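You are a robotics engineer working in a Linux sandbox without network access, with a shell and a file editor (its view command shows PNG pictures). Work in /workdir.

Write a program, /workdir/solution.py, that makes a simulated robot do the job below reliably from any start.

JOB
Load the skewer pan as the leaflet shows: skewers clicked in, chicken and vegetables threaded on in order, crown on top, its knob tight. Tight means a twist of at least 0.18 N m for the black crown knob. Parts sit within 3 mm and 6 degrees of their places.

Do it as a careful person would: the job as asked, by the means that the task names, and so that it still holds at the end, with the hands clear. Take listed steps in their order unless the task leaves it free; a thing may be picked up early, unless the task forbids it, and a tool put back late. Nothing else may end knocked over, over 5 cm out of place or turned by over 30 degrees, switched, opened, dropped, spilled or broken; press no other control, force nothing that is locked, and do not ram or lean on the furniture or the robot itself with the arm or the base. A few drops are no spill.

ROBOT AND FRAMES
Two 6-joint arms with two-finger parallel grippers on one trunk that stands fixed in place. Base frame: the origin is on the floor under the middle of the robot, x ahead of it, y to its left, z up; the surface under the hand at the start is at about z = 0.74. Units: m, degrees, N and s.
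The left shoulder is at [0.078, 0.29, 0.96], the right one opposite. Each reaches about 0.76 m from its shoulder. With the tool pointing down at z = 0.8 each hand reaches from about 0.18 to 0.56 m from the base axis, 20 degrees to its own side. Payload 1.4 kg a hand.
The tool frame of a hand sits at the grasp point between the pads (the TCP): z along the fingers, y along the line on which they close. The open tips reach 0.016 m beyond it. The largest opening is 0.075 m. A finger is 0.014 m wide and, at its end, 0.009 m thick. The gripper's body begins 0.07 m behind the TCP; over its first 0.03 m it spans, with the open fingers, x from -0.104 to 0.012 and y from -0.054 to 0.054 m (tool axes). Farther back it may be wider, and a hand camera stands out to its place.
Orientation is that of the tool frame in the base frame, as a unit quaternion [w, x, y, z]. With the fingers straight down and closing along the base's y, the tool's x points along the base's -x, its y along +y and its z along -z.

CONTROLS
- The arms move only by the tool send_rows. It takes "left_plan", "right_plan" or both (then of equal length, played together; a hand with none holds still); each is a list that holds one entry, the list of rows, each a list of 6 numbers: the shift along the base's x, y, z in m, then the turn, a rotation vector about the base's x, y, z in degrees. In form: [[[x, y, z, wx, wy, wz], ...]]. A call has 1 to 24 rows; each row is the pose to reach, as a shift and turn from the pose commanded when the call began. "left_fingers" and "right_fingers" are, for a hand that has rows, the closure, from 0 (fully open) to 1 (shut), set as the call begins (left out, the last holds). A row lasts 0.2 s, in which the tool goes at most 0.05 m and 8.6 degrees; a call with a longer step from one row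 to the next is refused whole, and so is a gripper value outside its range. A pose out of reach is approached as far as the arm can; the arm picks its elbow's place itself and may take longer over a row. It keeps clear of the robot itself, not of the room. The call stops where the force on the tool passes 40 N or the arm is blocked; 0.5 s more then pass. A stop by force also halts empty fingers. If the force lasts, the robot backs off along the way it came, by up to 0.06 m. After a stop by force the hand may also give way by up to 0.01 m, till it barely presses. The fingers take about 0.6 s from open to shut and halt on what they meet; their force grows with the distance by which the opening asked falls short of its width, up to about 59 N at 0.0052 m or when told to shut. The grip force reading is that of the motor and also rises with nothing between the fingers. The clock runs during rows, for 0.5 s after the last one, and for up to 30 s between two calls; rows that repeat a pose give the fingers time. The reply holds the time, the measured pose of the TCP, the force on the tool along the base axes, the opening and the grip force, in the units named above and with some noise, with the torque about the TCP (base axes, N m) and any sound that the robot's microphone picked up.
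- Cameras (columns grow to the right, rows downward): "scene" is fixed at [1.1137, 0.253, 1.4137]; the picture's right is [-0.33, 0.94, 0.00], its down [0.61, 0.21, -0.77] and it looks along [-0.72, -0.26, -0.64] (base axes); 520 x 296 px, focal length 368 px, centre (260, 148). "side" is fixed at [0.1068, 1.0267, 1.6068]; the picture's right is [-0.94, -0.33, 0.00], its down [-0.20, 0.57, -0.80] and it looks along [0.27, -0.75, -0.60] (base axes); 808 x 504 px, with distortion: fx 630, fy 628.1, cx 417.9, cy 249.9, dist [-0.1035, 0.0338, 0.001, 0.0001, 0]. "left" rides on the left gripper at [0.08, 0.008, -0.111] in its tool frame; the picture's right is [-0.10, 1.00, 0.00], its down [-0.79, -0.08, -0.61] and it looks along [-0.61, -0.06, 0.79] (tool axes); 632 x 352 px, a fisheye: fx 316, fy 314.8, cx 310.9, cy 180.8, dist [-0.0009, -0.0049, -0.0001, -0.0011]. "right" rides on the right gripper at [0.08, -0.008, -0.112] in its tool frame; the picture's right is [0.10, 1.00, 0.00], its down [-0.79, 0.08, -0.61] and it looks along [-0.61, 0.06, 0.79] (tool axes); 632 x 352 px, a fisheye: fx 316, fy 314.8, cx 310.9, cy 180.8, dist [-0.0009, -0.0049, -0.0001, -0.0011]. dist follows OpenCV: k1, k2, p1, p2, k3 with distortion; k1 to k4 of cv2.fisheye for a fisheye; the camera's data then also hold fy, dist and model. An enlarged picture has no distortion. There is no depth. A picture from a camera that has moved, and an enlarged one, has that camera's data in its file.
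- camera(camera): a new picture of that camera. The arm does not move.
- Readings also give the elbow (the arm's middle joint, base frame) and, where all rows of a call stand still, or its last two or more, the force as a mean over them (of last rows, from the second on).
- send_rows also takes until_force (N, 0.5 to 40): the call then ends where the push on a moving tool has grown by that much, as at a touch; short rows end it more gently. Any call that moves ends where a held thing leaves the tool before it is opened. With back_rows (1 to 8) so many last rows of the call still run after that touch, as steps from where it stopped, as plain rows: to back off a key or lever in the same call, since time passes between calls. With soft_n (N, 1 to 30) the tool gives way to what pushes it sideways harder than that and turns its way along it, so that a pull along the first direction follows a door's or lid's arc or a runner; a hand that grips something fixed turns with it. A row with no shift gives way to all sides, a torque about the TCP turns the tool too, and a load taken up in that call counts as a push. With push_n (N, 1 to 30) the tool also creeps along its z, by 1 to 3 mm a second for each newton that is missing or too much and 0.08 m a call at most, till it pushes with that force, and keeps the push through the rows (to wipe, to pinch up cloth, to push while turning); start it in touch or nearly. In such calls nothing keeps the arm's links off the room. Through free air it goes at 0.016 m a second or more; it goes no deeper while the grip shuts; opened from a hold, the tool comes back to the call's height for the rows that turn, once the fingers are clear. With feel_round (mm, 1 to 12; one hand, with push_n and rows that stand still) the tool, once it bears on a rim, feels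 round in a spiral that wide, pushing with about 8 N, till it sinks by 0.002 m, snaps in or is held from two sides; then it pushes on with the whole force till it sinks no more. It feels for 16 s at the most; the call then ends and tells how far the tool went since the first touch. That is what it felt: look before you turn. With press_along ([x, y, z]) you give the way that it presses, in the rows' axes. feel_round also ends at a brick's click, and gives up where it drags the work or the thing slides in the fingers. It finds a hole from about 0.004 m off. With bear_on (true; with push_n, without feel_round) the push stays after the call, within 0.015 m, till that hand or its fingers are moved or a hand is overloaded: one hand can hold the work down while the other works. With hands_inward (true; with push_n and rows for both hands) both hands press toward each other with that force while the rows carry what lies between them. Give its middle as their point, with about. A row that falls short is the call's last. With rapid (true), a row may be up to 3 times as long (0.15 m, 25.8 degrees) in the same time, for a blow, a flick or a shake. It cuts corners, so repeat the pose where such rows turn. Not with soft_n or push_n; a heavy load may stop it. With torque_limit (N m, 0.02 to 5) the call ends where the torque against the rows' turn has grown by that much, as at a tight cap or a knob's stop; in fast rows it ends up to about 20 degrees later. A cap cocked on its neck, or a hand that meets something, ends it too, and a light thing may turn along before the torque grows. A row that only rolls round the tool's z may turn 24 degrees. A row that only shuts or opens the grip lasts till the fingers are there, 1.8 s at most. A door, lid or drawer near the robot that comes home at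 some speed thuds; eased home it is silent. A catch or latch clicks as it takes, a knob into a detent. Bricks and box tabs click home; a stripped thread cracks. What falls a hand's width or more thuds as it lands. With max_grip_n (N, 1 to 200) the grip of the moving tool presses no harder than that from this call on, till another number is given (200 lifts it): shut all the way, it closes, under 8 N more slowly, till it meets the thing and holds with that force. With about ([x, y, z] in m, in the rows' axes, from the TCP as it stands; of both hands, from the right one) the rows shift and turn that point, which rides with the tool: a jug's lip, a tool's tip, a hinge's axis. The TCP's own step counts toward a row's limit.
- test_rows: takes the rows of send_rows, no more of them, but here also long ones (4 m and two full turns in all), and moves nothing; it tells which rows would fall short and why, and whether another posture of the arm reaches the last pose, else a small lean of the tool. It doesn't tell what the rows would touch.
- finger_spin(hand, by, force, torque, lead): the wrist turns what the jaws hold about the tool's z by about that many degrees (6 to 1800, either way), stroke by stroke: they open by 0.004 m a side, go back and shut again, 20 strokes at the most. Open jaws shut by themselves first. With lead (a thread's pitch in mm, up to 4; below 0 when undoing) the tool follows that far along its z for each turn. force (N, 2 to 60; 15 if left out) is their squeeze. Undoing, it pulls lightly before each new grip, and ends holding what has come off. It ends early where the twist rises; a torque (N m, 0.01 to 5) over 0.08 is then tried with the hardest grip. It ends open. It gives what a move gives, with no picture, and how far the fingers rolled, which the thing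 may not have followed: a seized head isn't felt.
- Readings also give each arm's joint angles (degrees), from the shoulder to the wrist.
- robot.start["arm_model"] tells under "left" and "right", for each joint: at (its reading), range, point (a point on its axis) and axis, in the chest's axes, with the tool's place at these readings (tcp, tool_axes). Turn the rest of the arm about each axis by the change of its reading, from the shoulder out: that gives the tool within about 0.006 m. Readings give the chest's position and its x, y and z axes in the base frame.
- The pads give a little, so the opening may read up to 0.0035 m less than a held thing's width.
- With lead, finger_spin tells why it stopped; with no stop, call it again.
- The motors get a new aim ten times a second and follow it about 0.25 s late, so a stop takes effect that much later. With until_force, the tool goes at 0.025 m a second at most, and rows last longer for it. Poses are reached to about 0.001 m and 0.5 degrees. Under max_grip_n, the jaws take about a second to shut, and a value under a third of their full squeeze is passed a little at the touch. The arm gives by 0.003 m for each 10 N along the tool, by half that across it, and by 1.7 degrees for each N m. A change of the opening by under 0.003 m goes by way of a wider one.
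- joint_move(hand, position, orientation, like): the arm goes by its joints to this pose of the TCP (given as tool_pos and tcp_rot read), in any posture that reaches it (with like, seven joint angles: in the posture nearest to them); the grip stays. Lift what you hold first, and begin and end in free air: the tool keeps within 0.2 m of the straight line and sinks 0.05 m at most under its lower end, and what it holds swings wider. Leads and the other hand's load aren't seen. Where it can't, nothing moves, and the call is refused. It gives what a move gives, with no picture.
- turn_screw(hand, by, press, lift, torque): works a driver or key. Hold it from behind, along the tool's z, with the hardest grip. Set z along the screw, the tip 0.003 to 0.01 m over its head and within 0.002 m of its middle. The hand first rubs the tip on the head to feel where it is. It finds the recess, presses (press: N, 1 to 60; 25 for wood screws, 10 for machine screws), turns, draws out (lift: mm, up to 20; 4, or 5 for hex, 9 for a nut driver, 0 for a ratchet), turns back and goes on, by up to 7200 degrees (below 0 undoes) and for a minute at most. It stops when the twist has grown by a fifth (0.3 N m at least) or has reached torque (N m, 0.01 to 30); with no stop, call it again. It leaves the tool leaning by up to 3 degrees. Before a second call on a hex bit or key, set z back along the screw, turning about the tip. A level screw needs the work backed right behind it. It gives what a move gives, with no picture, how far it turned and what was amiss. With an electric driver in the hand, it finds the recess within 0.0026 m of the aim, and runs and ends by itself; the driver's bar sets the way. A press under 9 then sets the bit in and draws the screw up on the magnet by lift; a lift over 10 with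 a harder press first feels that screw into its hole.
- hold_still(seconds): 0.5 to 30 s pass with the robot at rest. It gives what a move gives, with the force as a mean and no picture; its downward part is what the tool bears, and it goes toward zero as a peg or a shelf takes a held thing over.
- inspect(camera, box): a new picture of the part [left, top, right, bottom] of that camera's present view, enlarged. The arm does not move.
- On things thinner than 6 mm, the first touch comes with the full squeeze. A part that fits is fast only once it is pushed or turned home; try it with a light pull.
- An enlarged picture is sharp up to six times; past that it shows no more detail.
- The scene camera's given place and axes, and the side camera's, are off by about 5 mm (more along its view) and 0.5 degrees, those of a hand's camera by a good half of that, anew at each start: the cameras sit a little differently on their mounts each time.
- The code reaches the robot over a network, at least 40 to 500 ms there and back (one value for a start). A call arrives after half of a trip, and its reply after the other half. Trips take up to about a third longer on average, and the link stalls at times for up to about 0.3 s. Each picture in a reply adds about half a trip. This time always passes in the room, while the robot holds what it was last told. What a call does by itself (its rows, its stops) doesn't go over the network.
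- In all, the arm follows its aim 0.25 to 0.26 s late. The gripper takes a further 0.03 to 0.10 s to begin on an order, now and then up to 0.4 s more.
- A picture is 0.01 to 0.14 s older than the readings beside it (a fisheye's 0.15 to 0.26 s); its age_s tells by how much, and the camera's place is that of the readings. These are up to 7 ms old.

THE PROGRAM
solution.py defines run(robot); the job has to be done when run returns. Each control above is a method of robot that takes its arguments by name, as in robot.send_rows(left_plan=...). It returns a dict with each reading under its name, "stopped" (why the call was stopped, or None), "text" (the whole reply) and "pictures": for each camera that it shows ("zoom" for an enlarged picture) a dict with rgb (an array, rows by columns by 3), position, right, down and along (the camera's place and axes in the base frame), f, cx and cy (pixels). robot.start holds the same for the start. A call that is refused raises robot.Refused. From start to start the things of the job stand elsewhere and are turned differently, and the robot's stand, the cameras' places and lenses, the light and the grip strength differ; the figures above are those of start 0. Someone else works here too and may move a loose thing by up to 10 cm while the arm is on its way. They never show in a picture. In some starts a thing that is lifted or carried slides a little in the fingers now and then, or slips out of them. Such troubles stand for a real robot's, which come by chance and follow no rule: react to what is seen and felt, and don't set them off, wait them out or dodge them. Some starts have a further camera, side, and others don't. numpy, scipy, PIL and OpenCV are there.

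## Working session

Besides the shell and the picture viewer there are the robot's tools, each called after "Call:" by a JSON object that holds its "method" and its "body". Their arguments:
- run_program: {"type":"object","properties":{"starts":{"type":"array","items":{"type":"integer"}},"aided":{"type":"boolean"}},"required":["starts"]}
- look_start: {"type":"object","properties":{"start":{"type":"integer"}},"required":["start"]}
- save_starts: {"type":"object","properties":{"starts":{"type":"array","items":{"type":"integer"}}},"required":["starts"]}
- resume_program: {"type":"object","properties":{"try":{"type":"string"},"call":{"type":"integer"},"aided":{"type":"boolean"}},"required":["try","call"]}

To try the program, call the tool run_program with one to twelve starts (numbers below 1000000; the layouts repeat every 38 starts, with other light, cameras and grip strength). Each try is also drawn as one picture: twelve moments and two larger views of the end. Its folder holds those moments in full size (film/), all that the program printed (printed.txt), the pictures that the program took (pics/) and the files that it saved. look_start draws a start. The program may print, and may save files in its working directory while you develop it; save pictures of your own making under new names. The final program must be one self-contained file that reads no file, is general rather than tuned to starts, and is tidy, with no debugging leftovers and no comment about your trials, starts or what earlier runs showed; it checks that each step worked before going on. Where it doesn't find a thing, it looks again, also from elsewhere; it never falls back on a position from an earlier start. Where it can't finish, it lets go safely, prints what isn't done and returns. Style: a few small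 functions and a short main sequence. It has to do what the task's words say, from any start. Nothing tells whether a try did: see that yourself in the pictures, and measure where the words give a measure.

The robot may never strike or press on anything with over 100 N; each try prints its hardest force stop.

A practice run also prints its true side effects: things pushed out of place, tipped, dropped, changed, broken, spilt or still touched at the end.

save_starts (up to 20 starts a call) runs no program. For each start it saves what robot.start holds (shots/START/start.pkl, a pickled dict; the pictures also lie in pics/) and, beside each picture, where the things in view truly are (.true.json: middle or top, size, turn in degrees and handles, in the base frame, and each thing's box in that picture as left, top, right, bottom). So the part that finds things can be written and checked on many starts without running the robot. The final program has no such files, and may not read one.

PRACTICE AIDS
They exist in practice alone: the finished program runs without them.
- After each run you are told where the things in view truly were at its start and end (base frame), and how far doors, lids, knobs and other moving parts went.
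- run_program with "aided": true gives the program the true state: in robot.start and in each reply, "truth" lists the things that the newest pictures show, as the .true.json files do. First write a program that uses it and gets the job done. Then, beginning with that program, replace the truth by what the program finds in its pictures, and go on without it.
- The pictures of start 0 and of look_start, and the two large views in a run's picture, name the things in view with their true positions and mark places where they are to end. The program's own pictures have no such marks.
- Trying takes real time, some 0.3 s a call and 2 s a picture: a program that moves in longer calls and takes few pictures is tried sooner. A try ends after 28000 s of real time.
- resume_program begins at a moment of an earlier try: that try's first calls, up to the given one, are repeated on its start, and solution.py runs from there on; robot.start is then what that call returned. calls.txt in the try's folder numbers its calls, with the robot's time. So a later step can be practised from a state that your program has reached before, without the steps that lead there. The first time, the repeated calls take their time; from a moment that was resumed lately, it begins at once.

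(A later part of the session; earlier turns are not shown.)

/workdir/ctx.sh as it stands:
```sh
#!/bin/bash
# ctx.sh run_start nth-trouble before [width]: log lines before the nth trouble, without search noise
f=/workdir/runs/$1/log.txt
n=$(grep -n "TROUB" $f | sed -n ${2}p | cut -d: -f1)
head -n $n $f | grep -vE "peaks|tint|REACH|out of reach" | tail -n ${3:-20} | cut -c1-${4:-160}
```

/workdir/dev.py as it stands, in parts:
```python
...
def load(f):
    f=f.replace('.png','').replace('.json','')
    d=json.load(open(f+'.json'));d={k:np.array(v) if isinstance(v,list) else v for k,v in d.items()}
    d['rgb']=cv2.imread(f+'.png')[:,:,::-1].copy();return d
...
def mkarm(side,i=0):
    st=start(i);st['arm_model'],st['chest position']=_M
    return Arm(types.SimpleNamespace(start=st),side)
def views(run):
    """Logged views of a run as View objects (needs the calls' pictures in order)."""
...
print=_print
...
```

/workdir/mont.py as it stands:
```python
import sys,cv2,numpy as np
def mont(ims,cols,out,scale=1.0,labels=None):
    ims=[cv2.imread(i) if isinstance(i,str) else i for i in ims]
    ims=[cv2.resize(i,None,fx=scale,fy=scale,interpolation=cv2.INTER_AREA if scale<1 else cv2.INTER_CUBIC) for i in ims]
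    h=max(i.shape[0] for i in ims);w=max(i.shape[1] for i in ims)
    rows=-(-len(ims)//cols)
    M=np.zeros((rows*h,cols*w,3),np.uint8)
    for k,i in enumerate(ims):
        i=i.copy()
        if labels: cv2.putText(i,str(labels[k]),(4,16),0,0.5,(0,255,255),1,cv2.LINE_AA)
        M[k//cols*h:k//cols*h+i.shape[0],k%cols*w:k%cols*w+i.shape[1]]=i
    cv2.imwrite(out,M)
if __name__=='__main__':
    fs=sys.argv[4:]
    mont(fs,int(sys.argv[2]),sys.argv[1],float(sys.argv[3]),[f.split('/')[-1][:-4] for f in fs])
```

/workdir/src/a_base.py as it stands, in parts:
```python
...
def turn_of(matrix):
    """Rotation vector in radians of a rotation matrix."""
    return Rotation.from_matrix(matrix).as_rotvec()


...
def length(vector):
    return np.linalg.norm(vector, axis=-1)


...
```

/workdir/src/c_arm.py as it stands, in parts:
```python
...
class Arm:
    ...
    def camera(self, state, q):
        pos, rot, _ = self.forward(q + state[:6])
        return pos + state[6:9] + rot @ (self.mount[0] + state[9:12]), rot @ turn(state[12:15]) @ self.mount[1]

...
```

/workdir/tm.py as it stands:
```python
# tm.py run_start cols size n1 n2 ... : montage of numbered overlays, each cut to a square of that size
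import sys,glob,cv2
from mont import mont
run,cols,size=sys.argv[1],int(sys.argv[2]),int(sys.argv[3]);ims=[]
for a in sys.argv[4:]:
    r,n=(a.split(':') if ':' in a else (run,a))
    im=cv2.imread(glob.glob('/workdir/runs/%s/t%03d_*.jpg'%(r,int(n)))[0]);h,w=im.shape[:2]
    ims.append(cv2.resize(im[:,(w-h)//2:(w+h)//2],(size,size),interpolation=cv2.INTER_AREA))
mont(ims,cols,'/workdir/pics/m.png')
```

View /workdir/pics/m.png

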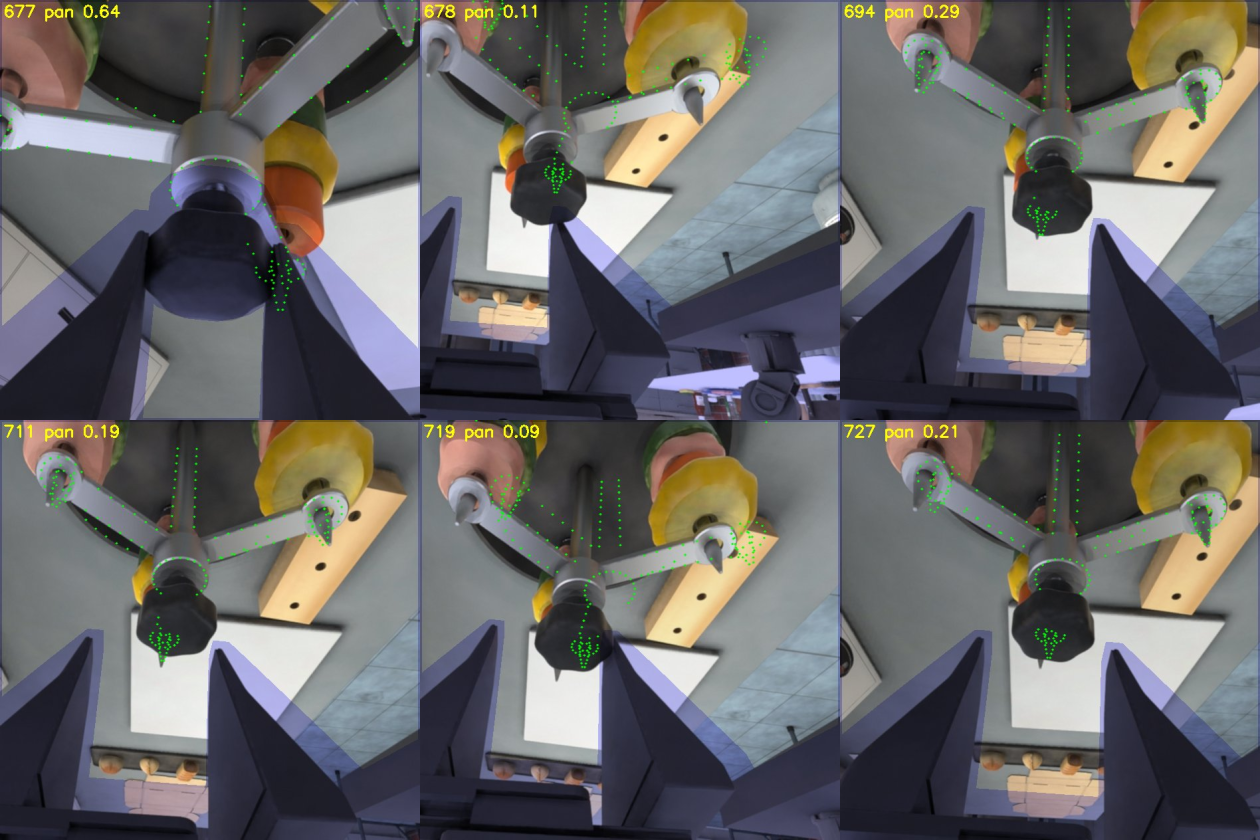

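```bash
cd /workdir; cat > mv.py <<'E'
from dev import *
import sys
for run in sys.argv[1:]:
    log=pickle.load(open(f'/workdir/runs/{run}/views.pkl','rb'))
    files=[f for f in sorted(glob.glob(f'/workdir/runs/{run}/pics/*.json'),key=lambda f:int(os.path.basename(f).split('_')[0])) if not os.path.basename(f).startswith('000') and 'scene' not in f and 'side' not in f and 'true' not in f]
    C=[l.split() for l in open(f'/workdir/runs/{run}/calls.txt')];dt=[float(b[1])-float(a[1]) for a,b in zip(C,C[1:]) if b[3]=='camera' and a[3]=='send_rows']
    A={s:mkarm(s) for s in('left','right')};D=[];N=[];age=[]
    for l,f in zip(log,files):
        if l['side']!='right':continue
        d=json.load(open(f));a=A[l['side']];p,r=a.camera(np.zeros(18),l['q']-l['state'][:6]);age.append(d.get('age_s',0))
        R=Rotation.from_matrix(np.column_stack([d[k] for k in('right','down','along')])).as_matrix()
        D.append(np.r_[(np.array(d['position'])-p)@r*1000,np.degrees(turn_of(r.T@R))]);N.append(l['n'])
    D=np.array(D);D-=np.median(D,0);a=length(D[:,3:]);p=length(D[:,:3])
    print(run,'trip %.2f age %.2f'%(np.median(dt),np.median(age)),'pos',np.percentile(p,[50,90,99]),'rot',np.percentile(a,[50,90,99]),[(N[i],round(p[i]),round(a[i],1)) for i in np.argsort(-a)[:6]])
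E
python mv.py $(cd runs; ls -d 040_*) | sed 's/np.float64//g'
```

```text
040_start17 trip 0.10 age 0.18 pos [1.92 4.78 5.87] rot [0.26 0.57 0.79] [(125, 6, (0.8)), (124, 6, (0.8)), (123, 6, (0.8)), (122, 6, (0.8)), (121, 6, (0.8)), (120, 5, (0.8))]
040_start18 trip 0.10 age 0.19 pos [1.55 2.56 3.34] rot [0.22 0.57 0.73] [(916, 2, (0.9)), (788, 2, (0.8)), (900, 3, (0.7)), (22, 1, (0.7)), (23, 1, (0.7)), (868, 2, (0.7))]
040_start20 trip 0.40 age 0.17 pos [2.05 3.12 4.26] rot [0.34 0.54 0.75] [(686, 4, (1.0)), (685, 4, (0.9)), (684, 4, (0.8)), (683, 3, (0.8)), (682, 2, (0.8)), (681, 2, (0.7))]
040_start24 trip 0.10 age 0.19 pos [1.69 3.28 4.22] rot [0.30 0.56 0.70] [(719, 4, (0.7)), (718, 4, (0.7)), (717, 4, (0.7)), (846, 4, (0.7)), (845, 4, (0.7)), (844, 4, (0.7))]
040_start25 trip 0.20 age 0.24 pos [1.68 2.88 3.47] rot [0.29 0.55 0.77] [(825, 3, (0.8)), (756, 3, (0.8)), (299, 3, (0.8)), (755, 3, (0.8)), (754, 3, (0.8)), (824, 3, (0.8))]
040_start26 trip 0.20 age 0.19 pos [1.64 3.12 4.38] rot [0.28 0.51 0.68] [(1446, 5, (0.9)), (710, 3, (0.7)), (1445, 4, (0.7)), (1118, 2, (0.7)), (1305, 3, (0.7)), (1119, 2, (0.7))]
040_start27 trip 0.30 age 0.17 pos [1.53 2.46 2.94] rot [0.23 0.55 0.85] [(883, 2, (1.0)), (955, 2, (0.9)), (931, 2, (0.8)), (811, 2, (0.8)), (895, 2, (0.8)), (847, 2, (0.8))]
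040_start28 trip 0.30 age 0.17 pos [1.52 3.03 4.05] rot [0.27 0.54 0.83] [(34, 3, (0.9)), (20, 4, (0.8)), (22, 4, (0.8)), (21, 4, (0.8)), (23, 3, (0.8)), (33, 2, (0.8))]
040_start29 trip 0.20 age 0.22 pos [1.73 2.85 3.85] rot [0.29 0.53 0.78] [(923, 3, (1.3)), (1031, 4, (0.9)), (983, 2, (0.8)), (959, 2, (0.8)), (971, 4, (0.7)), (887, 1, (0.7))]
040_start31 trip 0.20 age 0.21 pos [1.67 2.70 3.45] rot [0.25 0.50 0.78] [(1402, 3, (1.0)), (1575, 2, (0.8)), (1466, 3, (0.8)), (1482, 2, (0.8)), (1546, 3, (0.8)), (1514, 1, (0.8))]
040_start32 trip 0.20 age 0.22 pos [1.62 2.84 4.11] rot [0.25 0.48 0.70] [(1025, 8, (1.4)), (457, 5, (1.4)), (365, 4, (1.1)), (207, 3, (0.7)), (1015, 2, (0.7)), (887, 1, (0.7))]
040_start33 trip 0.30 age 0.18 pos [1.47 2.98 3.91] rot [0.19 0.47 0.61] [(530, 2, (0.6)), (780, 3, (0.6)), (615, 1, (0.6)), (960, 2, (0.6)), (936, 3, (0.6)), (171, 1, (0.6))]
```

```bash
cd /workdir; ./ctx.sh 040_start29 1 5 150; echo ===24; ./ctx.sh 040_start24 1 8 150; ./ctx.sh 040_start24 2 5 150;./ctx.sh 040_start24 3 5 150; echo ===20; ./ctx.sh 040_start20 2 12 150; ./ctx.sh 040_start20 3 4 150; grep -n "plan pass\|plan put\|plan chicken" runs/040_start20/log.txt | tail -8; echo ===31; grep -E "STEP|TROUB|plan|hold t" runs/040_start31/log.txt | sed -n '/STEP chicken on skewer 2/,/STEP knob/p' | cut -c1-130 | grep -vE "hold t" | head -50
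```

```text
PARTS 19 ['knob 0.82 t0 [ 388.0 -228.0]', 'crow 0.79 t0 13', 'skew 1.00 t0 11', 'skew 1.00 t0 45', 'bloc 0.95 t1 [315.0 -12.0]', 'skew 0.92 t0 8', 'sq
plan clutch 14.8 [(25, 30)]
  [88] pan 0.55 [495.6  20.9 743.9] [  0.4  -0.2 -86.9]
  clutch t 182.9 err [-10.5   5.6  49.6] [ 2.3 -0.4  1.1] F [-5.9, 0.0, 24.5] gap 0.0278 []
TROUBLE Looking again, as the fingers are in the way of something
===24
  [377] carrot 0.82 [ 433.8 -284.2  816.1] [-0.6 -0.3 -0.0]
  [378] face 0.71 [ 433.6 -284.1  816.6] [-1.3 -0.3  0.0]
  seated True 0.76 [-0.6  0.5  0.1] t 890.6 p [ 431.2 -281.1  839.0] F [0.9, -0.5, 3.6] gap 0.0535 []
STEP chicken on skewer 2 893.4
plan pass left [(-30, 0)]
  [379] chicken 0.53 [151.4 129.2 743.7] [  2.8 -10.0  -1.5]
  [380] face 0.23 [153.1 129.8 743.2] [ 1.5 -6.6 -1.5]
TROUBLE Looking again, as the chicken is not where it was
STEP chicken on skewer 2 1060.2
plan pass left [(-30, 0)]
  [503] chicken 0.61 [148.6 128.0 743.7] [-0.2 -2.7  0.0]
  [504] face 0.21 [148.2 128.3 743.8] [-0.9 -3.6  0.0]
TROUBLE Looking again, as the chicken is not where it was
STEP chicken on skewer 2 1176.0
plan pass left [(-30, 0)]
  [606] chicken 0.61 [149.1 127.6 745.2] [ 0.5 -2.4  0.0]
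  [607] face 0.22 [151.0 128.2 744.7] [-0.8  1.5  0.0]
TROUBLE Looking again, as the chicken is not where it was
===20
  [330] face 0.76 [212.8 382.5 746.0] [-0.1  4.0  0.1]
  grasp t 879.6 err [47.3  3.2 71.7] [ 0.3 -0.3 -0.3] F [-0.6, 1.1, 4.5] gap 0.063 []
  [331] chicken 0.78 [211.6 381.4 745.7] [-0.5  3.8  0.1]
  [332] face 0.82 [211.4 381.3 745.5] [-0.2  3.4  0.1]
  grasp t 885.6 err [ 4.8  3.9 13.2] [ 0.2 -0.0  0.2] F [-0.1, 1.3, 3.4] gap 0.063 []
  [333] chicken 0.76 [211.3 381.4 745.4] [-0.6  3.3  0.1]
  [334] face 0.76 [211.0 381.4 745.1] [-0.6  3.1  0.1]
  grasp t 888.6 err [ 4.3  4.1 10.7] [1.3 0.1 0.0] F [4.1, 2.5, 15.1] gap 0.063 []
  [335] chicken 0.72 [210.6 381.1 744.7] [-0.9  3.0  0.1]
  [336] face 0.83 [210.3 380.9 744.3] [-0.6  3.0  0.1]
  grasp t 891.6 err [ 4.0  4.2 10.7] [1.5 0.3 0.1] F [7.2, -0.8, 18.6] gap 0.063 []
TROUBLE Looking again, as the fingers do not get round the chicken
  grasp t 1394.8 err [ 9.0 -0.4 12.7] [-0.0 -0.7 -0.2] F [0.8, 1.5, 4.8] gap 0.0631 []
  [516] chicken 0.29 [162.4 262.0 748.8] [0.2 4.8 3.3]
  [517] face 0.37 [162.8 261.5 748.8] [1.4 5.2 3.3]
TROUBLE Looking again, as the chicken is not where it was
736:plan put [330.0  60.0 750.0] [(-20, -30)]
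808:plan pass left [(10, 75)]
819:plan put [330.0  60.0 750.0] [(35, -45)]
852:plan pass left [(-30, 0)]
995:plan pass left [(-20, 0)]
1135:plan pass left [(-20, 0)]
1142:plan put [330.0  60.0 750.0] [(-10, -45)]
1143:plan chicken 14.8 [(10, 60)]
===31
STEP chicken on skewer 2 1196.9
plan pass left [(10, 90)]
plan put [330.0  20.0 740.0] [(25, -45)]
plan chicken 13.2 [(30, 45)]
plan deliver [(31, 30)]
TROUBLE Looking again, as the chicken does not go on
plan put [330.0  20.0 740.0] [(25, 45)]
plan clutch 14.1 [(20, 15)]
STEP chicken on skewer 2 1576.1
plan chicken 14.8 [(30, 45)]
plan deliver [(31, 15)]
TROUBLE Looking again, as the chicken has turned in the fingers
plan put [330.0  20.0 740.0] [(40, 45)]
STEP chicken on skewer 2 1718.0
plan chicken 12.3 [(25, 45)]
plan deliver [(26, 15)]
TROUBLE Looking again, as the chicken has turned in the fingers
plan put [330.0  20.0 740.0] [(40, 45)]
STEP chicken on skewer 2 1980.6
plan chicken 12.8 [(25, 45)]
plan deliver [(25, 15)]
STEP squash on skewer 1 2140.3
plan pass left [(10, -15)]
plan put [330.0  20.0 740.0] [(10, -45)]
plan squash 13.3 [(15, 45)]
plan deliver [(14, -30)]
STEP carrot on skewer 3 2246.2
plan pass left [(35, -15)]
plan put [400.0 110.0 750.0] [(30, -30)]
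plan carrot 14.8 [(20, 45)]
plan deliver [(19, 15)]
STEP crown 2345.3
plan crown 13.8 [(15, 0)]
plan deliver [(15, 6)]
STEP knob 2381.8
```

```bash
cd /workdir; sed -n '/STEP chicken on skewer 2 1196/,/STEP squash on skewer 1 2140/p' runs/040_start31/log.txt | grep -E "hold t|TROUB|deliver" | cut -c1-130; python tm.py 040_start24 4 320 379 503 606 040_start20:516 040_start20:335 040_start29:88 040_start20:517 040_start20:331
```

```text
plan deliver [(31, 30)]
  hold t 1290.2 off [-1.1  1.2 13.1] tilt [-0.5 -0.6] in hand [ 7.7  1.4 15.5] F [15.3, 3.6, 2.8] gap 0.0389
  hold t 1293.7 off [0.9 0.5 7.9] tilt [ 0.5 -0.7] in hand [ 7.3  1.6 15.9] F [16.1, 4.3, 2.2] gap 0.0389
  hold t 1297.2 off [1.3 1.2 2.6] tilt [-0.6 -1.4] in hand [ 7.2  1.8 16.2] F [11.8, 3.2, 5.3] gap 0.0389
  hold t 1302.9 off [ 1.1 -2.6 13.8] tilt [-0.5  0.4] in hand [ 6.9  1.7 16.4] F [15.5, 3.6, 1.9] gap 0.0389
  hold t 1306.4 off [ 0.8 -1.6  8.5] tilt [-0.6  0.3] in hand [ 6.7  1.6 16.7] F [15.1, 3.5, 2.3] gap 0.0389
  hold t 1310.0 off [ 0.6 -0.1  6.6] tilt [0.6 0.0] in hand [ 6.5  1.7 17.0] F [15.4, 3.8, 3.0] gap 0.0389
  hold t 1313.2 off [-1.5 -0.8  0.1] tilt [-0.5 -0.6] in hand [ 6.2  1.7 17.2] F [12.1, 2.5, 6.0] gap 0.0389
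  hold t 1318.6 off [-0.9 -1.6 13.2] tilt [ 0.5 -0.6] in hand [ 6.1  1.8 17.4] F [15.5, 2.8, 2.3] gap 0.0389
  hold t 1322.2 off [1.2 0.7 8.2] tilt [ 0.1 -0.3] in hand [ 5.9  1.9 17.6] F [15.1, 2.8, 2.0] gap 0.0389
  hold t 1326.9 off [2.8 2.1 2.0] tilt [-1.4 -0.8] in hand [ 5.8  2.0 17.7] F [9.6, 1.6, 3.7] gap 0.0389
  hold t 1332.4 off [ 0.0  0.2 13.4] tilt [0.3 0.2] in hand [ 5.7  1.9 17.8] F [16.1, 3.2, 2.4] gap 0.0389
  hold t 1336.0 off [0.2 1.0 7.8] tilt [-0.1  0.2] in hand [ 5.6  1.9 18.0] F [15.8, 3.6, 3.0] gap 0.0389
  hold t 1339.6 off [-0.2  0.9 -0.8] tilt [-1.0  0.4] in hand [ 5.5  1.8 18.1] F [0.9, -1.3, 10.8] gap 0.0389
  hold t 1346.4 off [-0.6  2.6 13.1] tilt [-0.5  0.5] in hand [ 5.4  1.7 18.3] F [14.8, 3.3, 2.7] gap 0.0389
  hold t 1350.2 off [ 0.4  2.1 10.6] tilt [-0.3  0.2] in hand [ 5.3  1.7 18.4] F [15.6, 3.5, 2.3] gap 0.0389
  hold t 1354.0 off [-0.0  0.9 10.0] tilt [ 0.0 -0.5] in hand [ 5.2  1.7 18.5] F [14.3, 3.7, 2.8] gap 0.0389
  hold t 1357.2 off [ -3.4  -1.6 -18.5] tilt [0.7 0.1] in hand [ 5.1  1.8 18.7] F [-1.1, -0.3, 2.7] gap 0.0389
  hold t 1363.4 off [-0.5 -1.0 10.1] tilt [ 0.3 -0.3] in hand [ 5.1  1.8 18.7] F [14.3, 3.5, 1.9] gap 0.0389
  hold t 1367.0 off [-0.8 -1.5  6.2] tilt [ 0.5 -0.1] in hand [ 5.0  1.8 18.8] F [16.2, 3.1, 2.2] gap 0.0389
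  hold t 1370.6 off [ 1.0 -1.5 10.1] tilt [-0.1  0.0] in hand [ 4.9  1.8 18.9] F [14.1, 3.4, 2.4] gap 0.0389
  hold t 1374.8 off [ 0.6 -1.7  6.0] tilt [0.2 0.1] in hand [ 4.9  1.8 18.9] F [15.6, 3.2, 2.3] gap 0.0389
  hold t 1378.9 off [ 0.7 -0.7  9.5] tilt [-0.3 -0.1] in hand [ 4.8  1.8 19.0] F [14.8, 2.9, 1.7] gap 0.0389
  hold t 1382.9 off [4.1 1.9 0.4] tilt [-0.8 -0.1] in hand [ 4.8  1.8 19.1] F [5.4, -0.6, 14.1] gap 0.0389
TROUBLE Looking again, as the chicken does not go on
plan deliver [(31, 15)]
  hold t 1604.5 off [-0.4  1.3 13.1] tilt [-0.1 -0.4] in hand [ 5.1  1.4 17.2] F [13.9, 3.2, 1.4] gap 0.0372
  hold t 1608.4 off [0.9 0.9 7.6] tilt [0.8 0.1] in hand [ 4.7  1.5 17.7] F [13.4, 2.7, 1.9] gap 0.037
  hold t 1611.6 off [  1.6   5.9 -12.7] tilt [23.3  6.6] in hand [ 7.3  5.8 16.1] F [1.5, 0.1, 4.5] gap 0.0364
TROUBLE Looking again, as the chicken has turned in the fingers
plan deliver [(26, 15)]
  hold t 1794.5 off [ 0.2 -0.5  9.3] tilt [-0.0 -0.6] in hand [ 3.9  1.2 17.6] F [13.8, 2.4, 2.0] gap 0.0379
  hold t 1799.6 off [ 0.1 -0.0  7.9] tilt [-0.4 -0.2] in hand [ 3.6  1.1 17.9] F [15.9, 3.7, 2.7] gap 0.0379
  hold t 1804.5 off [1.8 1.2 5.2] tilt [ 0.4 -0.6] in hand [ 3.3  1.4 18.4] F [12.7, 1.9, 6.7] gap 0.0379
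  hold t 1810.2 off [-1.0 -0.3 12.3] tilt [ 1.1 -0.4] in hand [ 3.2  1.6 18.8] F [14.5, 3.0, 1.7] gap 0.0379
  hold t 1815.4 off [ 0.5 -0.2  7.1] tilt [-0.3 -0.6] in hand [ 3.0  1.8 18.9] F [14.6, 3.0, 1.5] gap 0.0379
  hold t 1820.8 off [5.0 1.4 3.0] tilt [3.3 0.1] in hand [ 2.4  1.9 20.1] F [0.0, -0.5, 8.8] gap 0.0378
  hold t 1831.3 off [ 0.3  0.2 21.2] tilt [1.3 0.3] in hand [ 2.3  2.0 20.5] F [10.6, 1.8, 2.9] gap 0.0377
  hold t 1838.0 off [-0.5 -0.4  1.4] tilt [1.2 0.5] in hand [ 2.2  2.0 20.5] F [0.8, -0.7, 3.0] gap 0.0377
  hold t 1842.0 off [ 2.7  2.4 -1.9] tilt [21.4  7.0] in hand [ 3.6  3.6 19.1] F [3.3, 0.6, 13.0] gap 0.0383
TROUBLE Looking again, as the chicken has turned in the fingers
plan deliver [(25, 15)]
  hold t 2097.1 off [-1.1  2.9 12.4] tilt [-0.1 -0.6] in hand [ 2.2  2.3 18.3] F [15.0, 4.3, 2.6] gap 0.0378
  hold t 2101.6 off [-0.9  1.8  6.1] tilt [ 0.4 -0.8] in hand [ 1.8  2.5 18.7] F [15.1, 5.5, 2.4] gap 0.0378
  hold t 2105.5 off [ 0.3 -0.4  7.1] tilt [-0.1 -0.5] in hand [ 1.5  2.6 19.0] F [16.4, 4.7, 3.1] gap 0.0378
  hold t 2110.3 off [ 0.9 -0.1  3.8] tilt [-1.4 -1.2] in hand [ 1.2  2.7 19.3] F [12.5, 3.3, 5.5] gap 0.0378
  hold t 2115.7 off [ 0.5 -2.1 13.3] tilt [-0.1 -0.3] in hand [ 1.0  2.9 19.6] F [15.0, 3.1, 2.1] gap 0.0378
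  hold t 2119.7 off [ 1.2 -1.9  8.6] tilt [-0.3 -0.0] in hand [ 0.8  2.9 19.7] F [15.1, 4.1, 3.4] gap 0.0378
  hold t 2123.8 off [0.4 0.1 7.0] tilt [0.2 0.0] in hand [ 0.6  2.9 20.0] F [16.4, 5.6, 2.8] gap 0.0378
  hold t 2129.6 off [ -3.4  -0.6 -14.4] tilt [0.4 0.2] in hand [ 0.4  2.9 20.2] F [14.9, 4.6, 1.5] gap 0.0378
```

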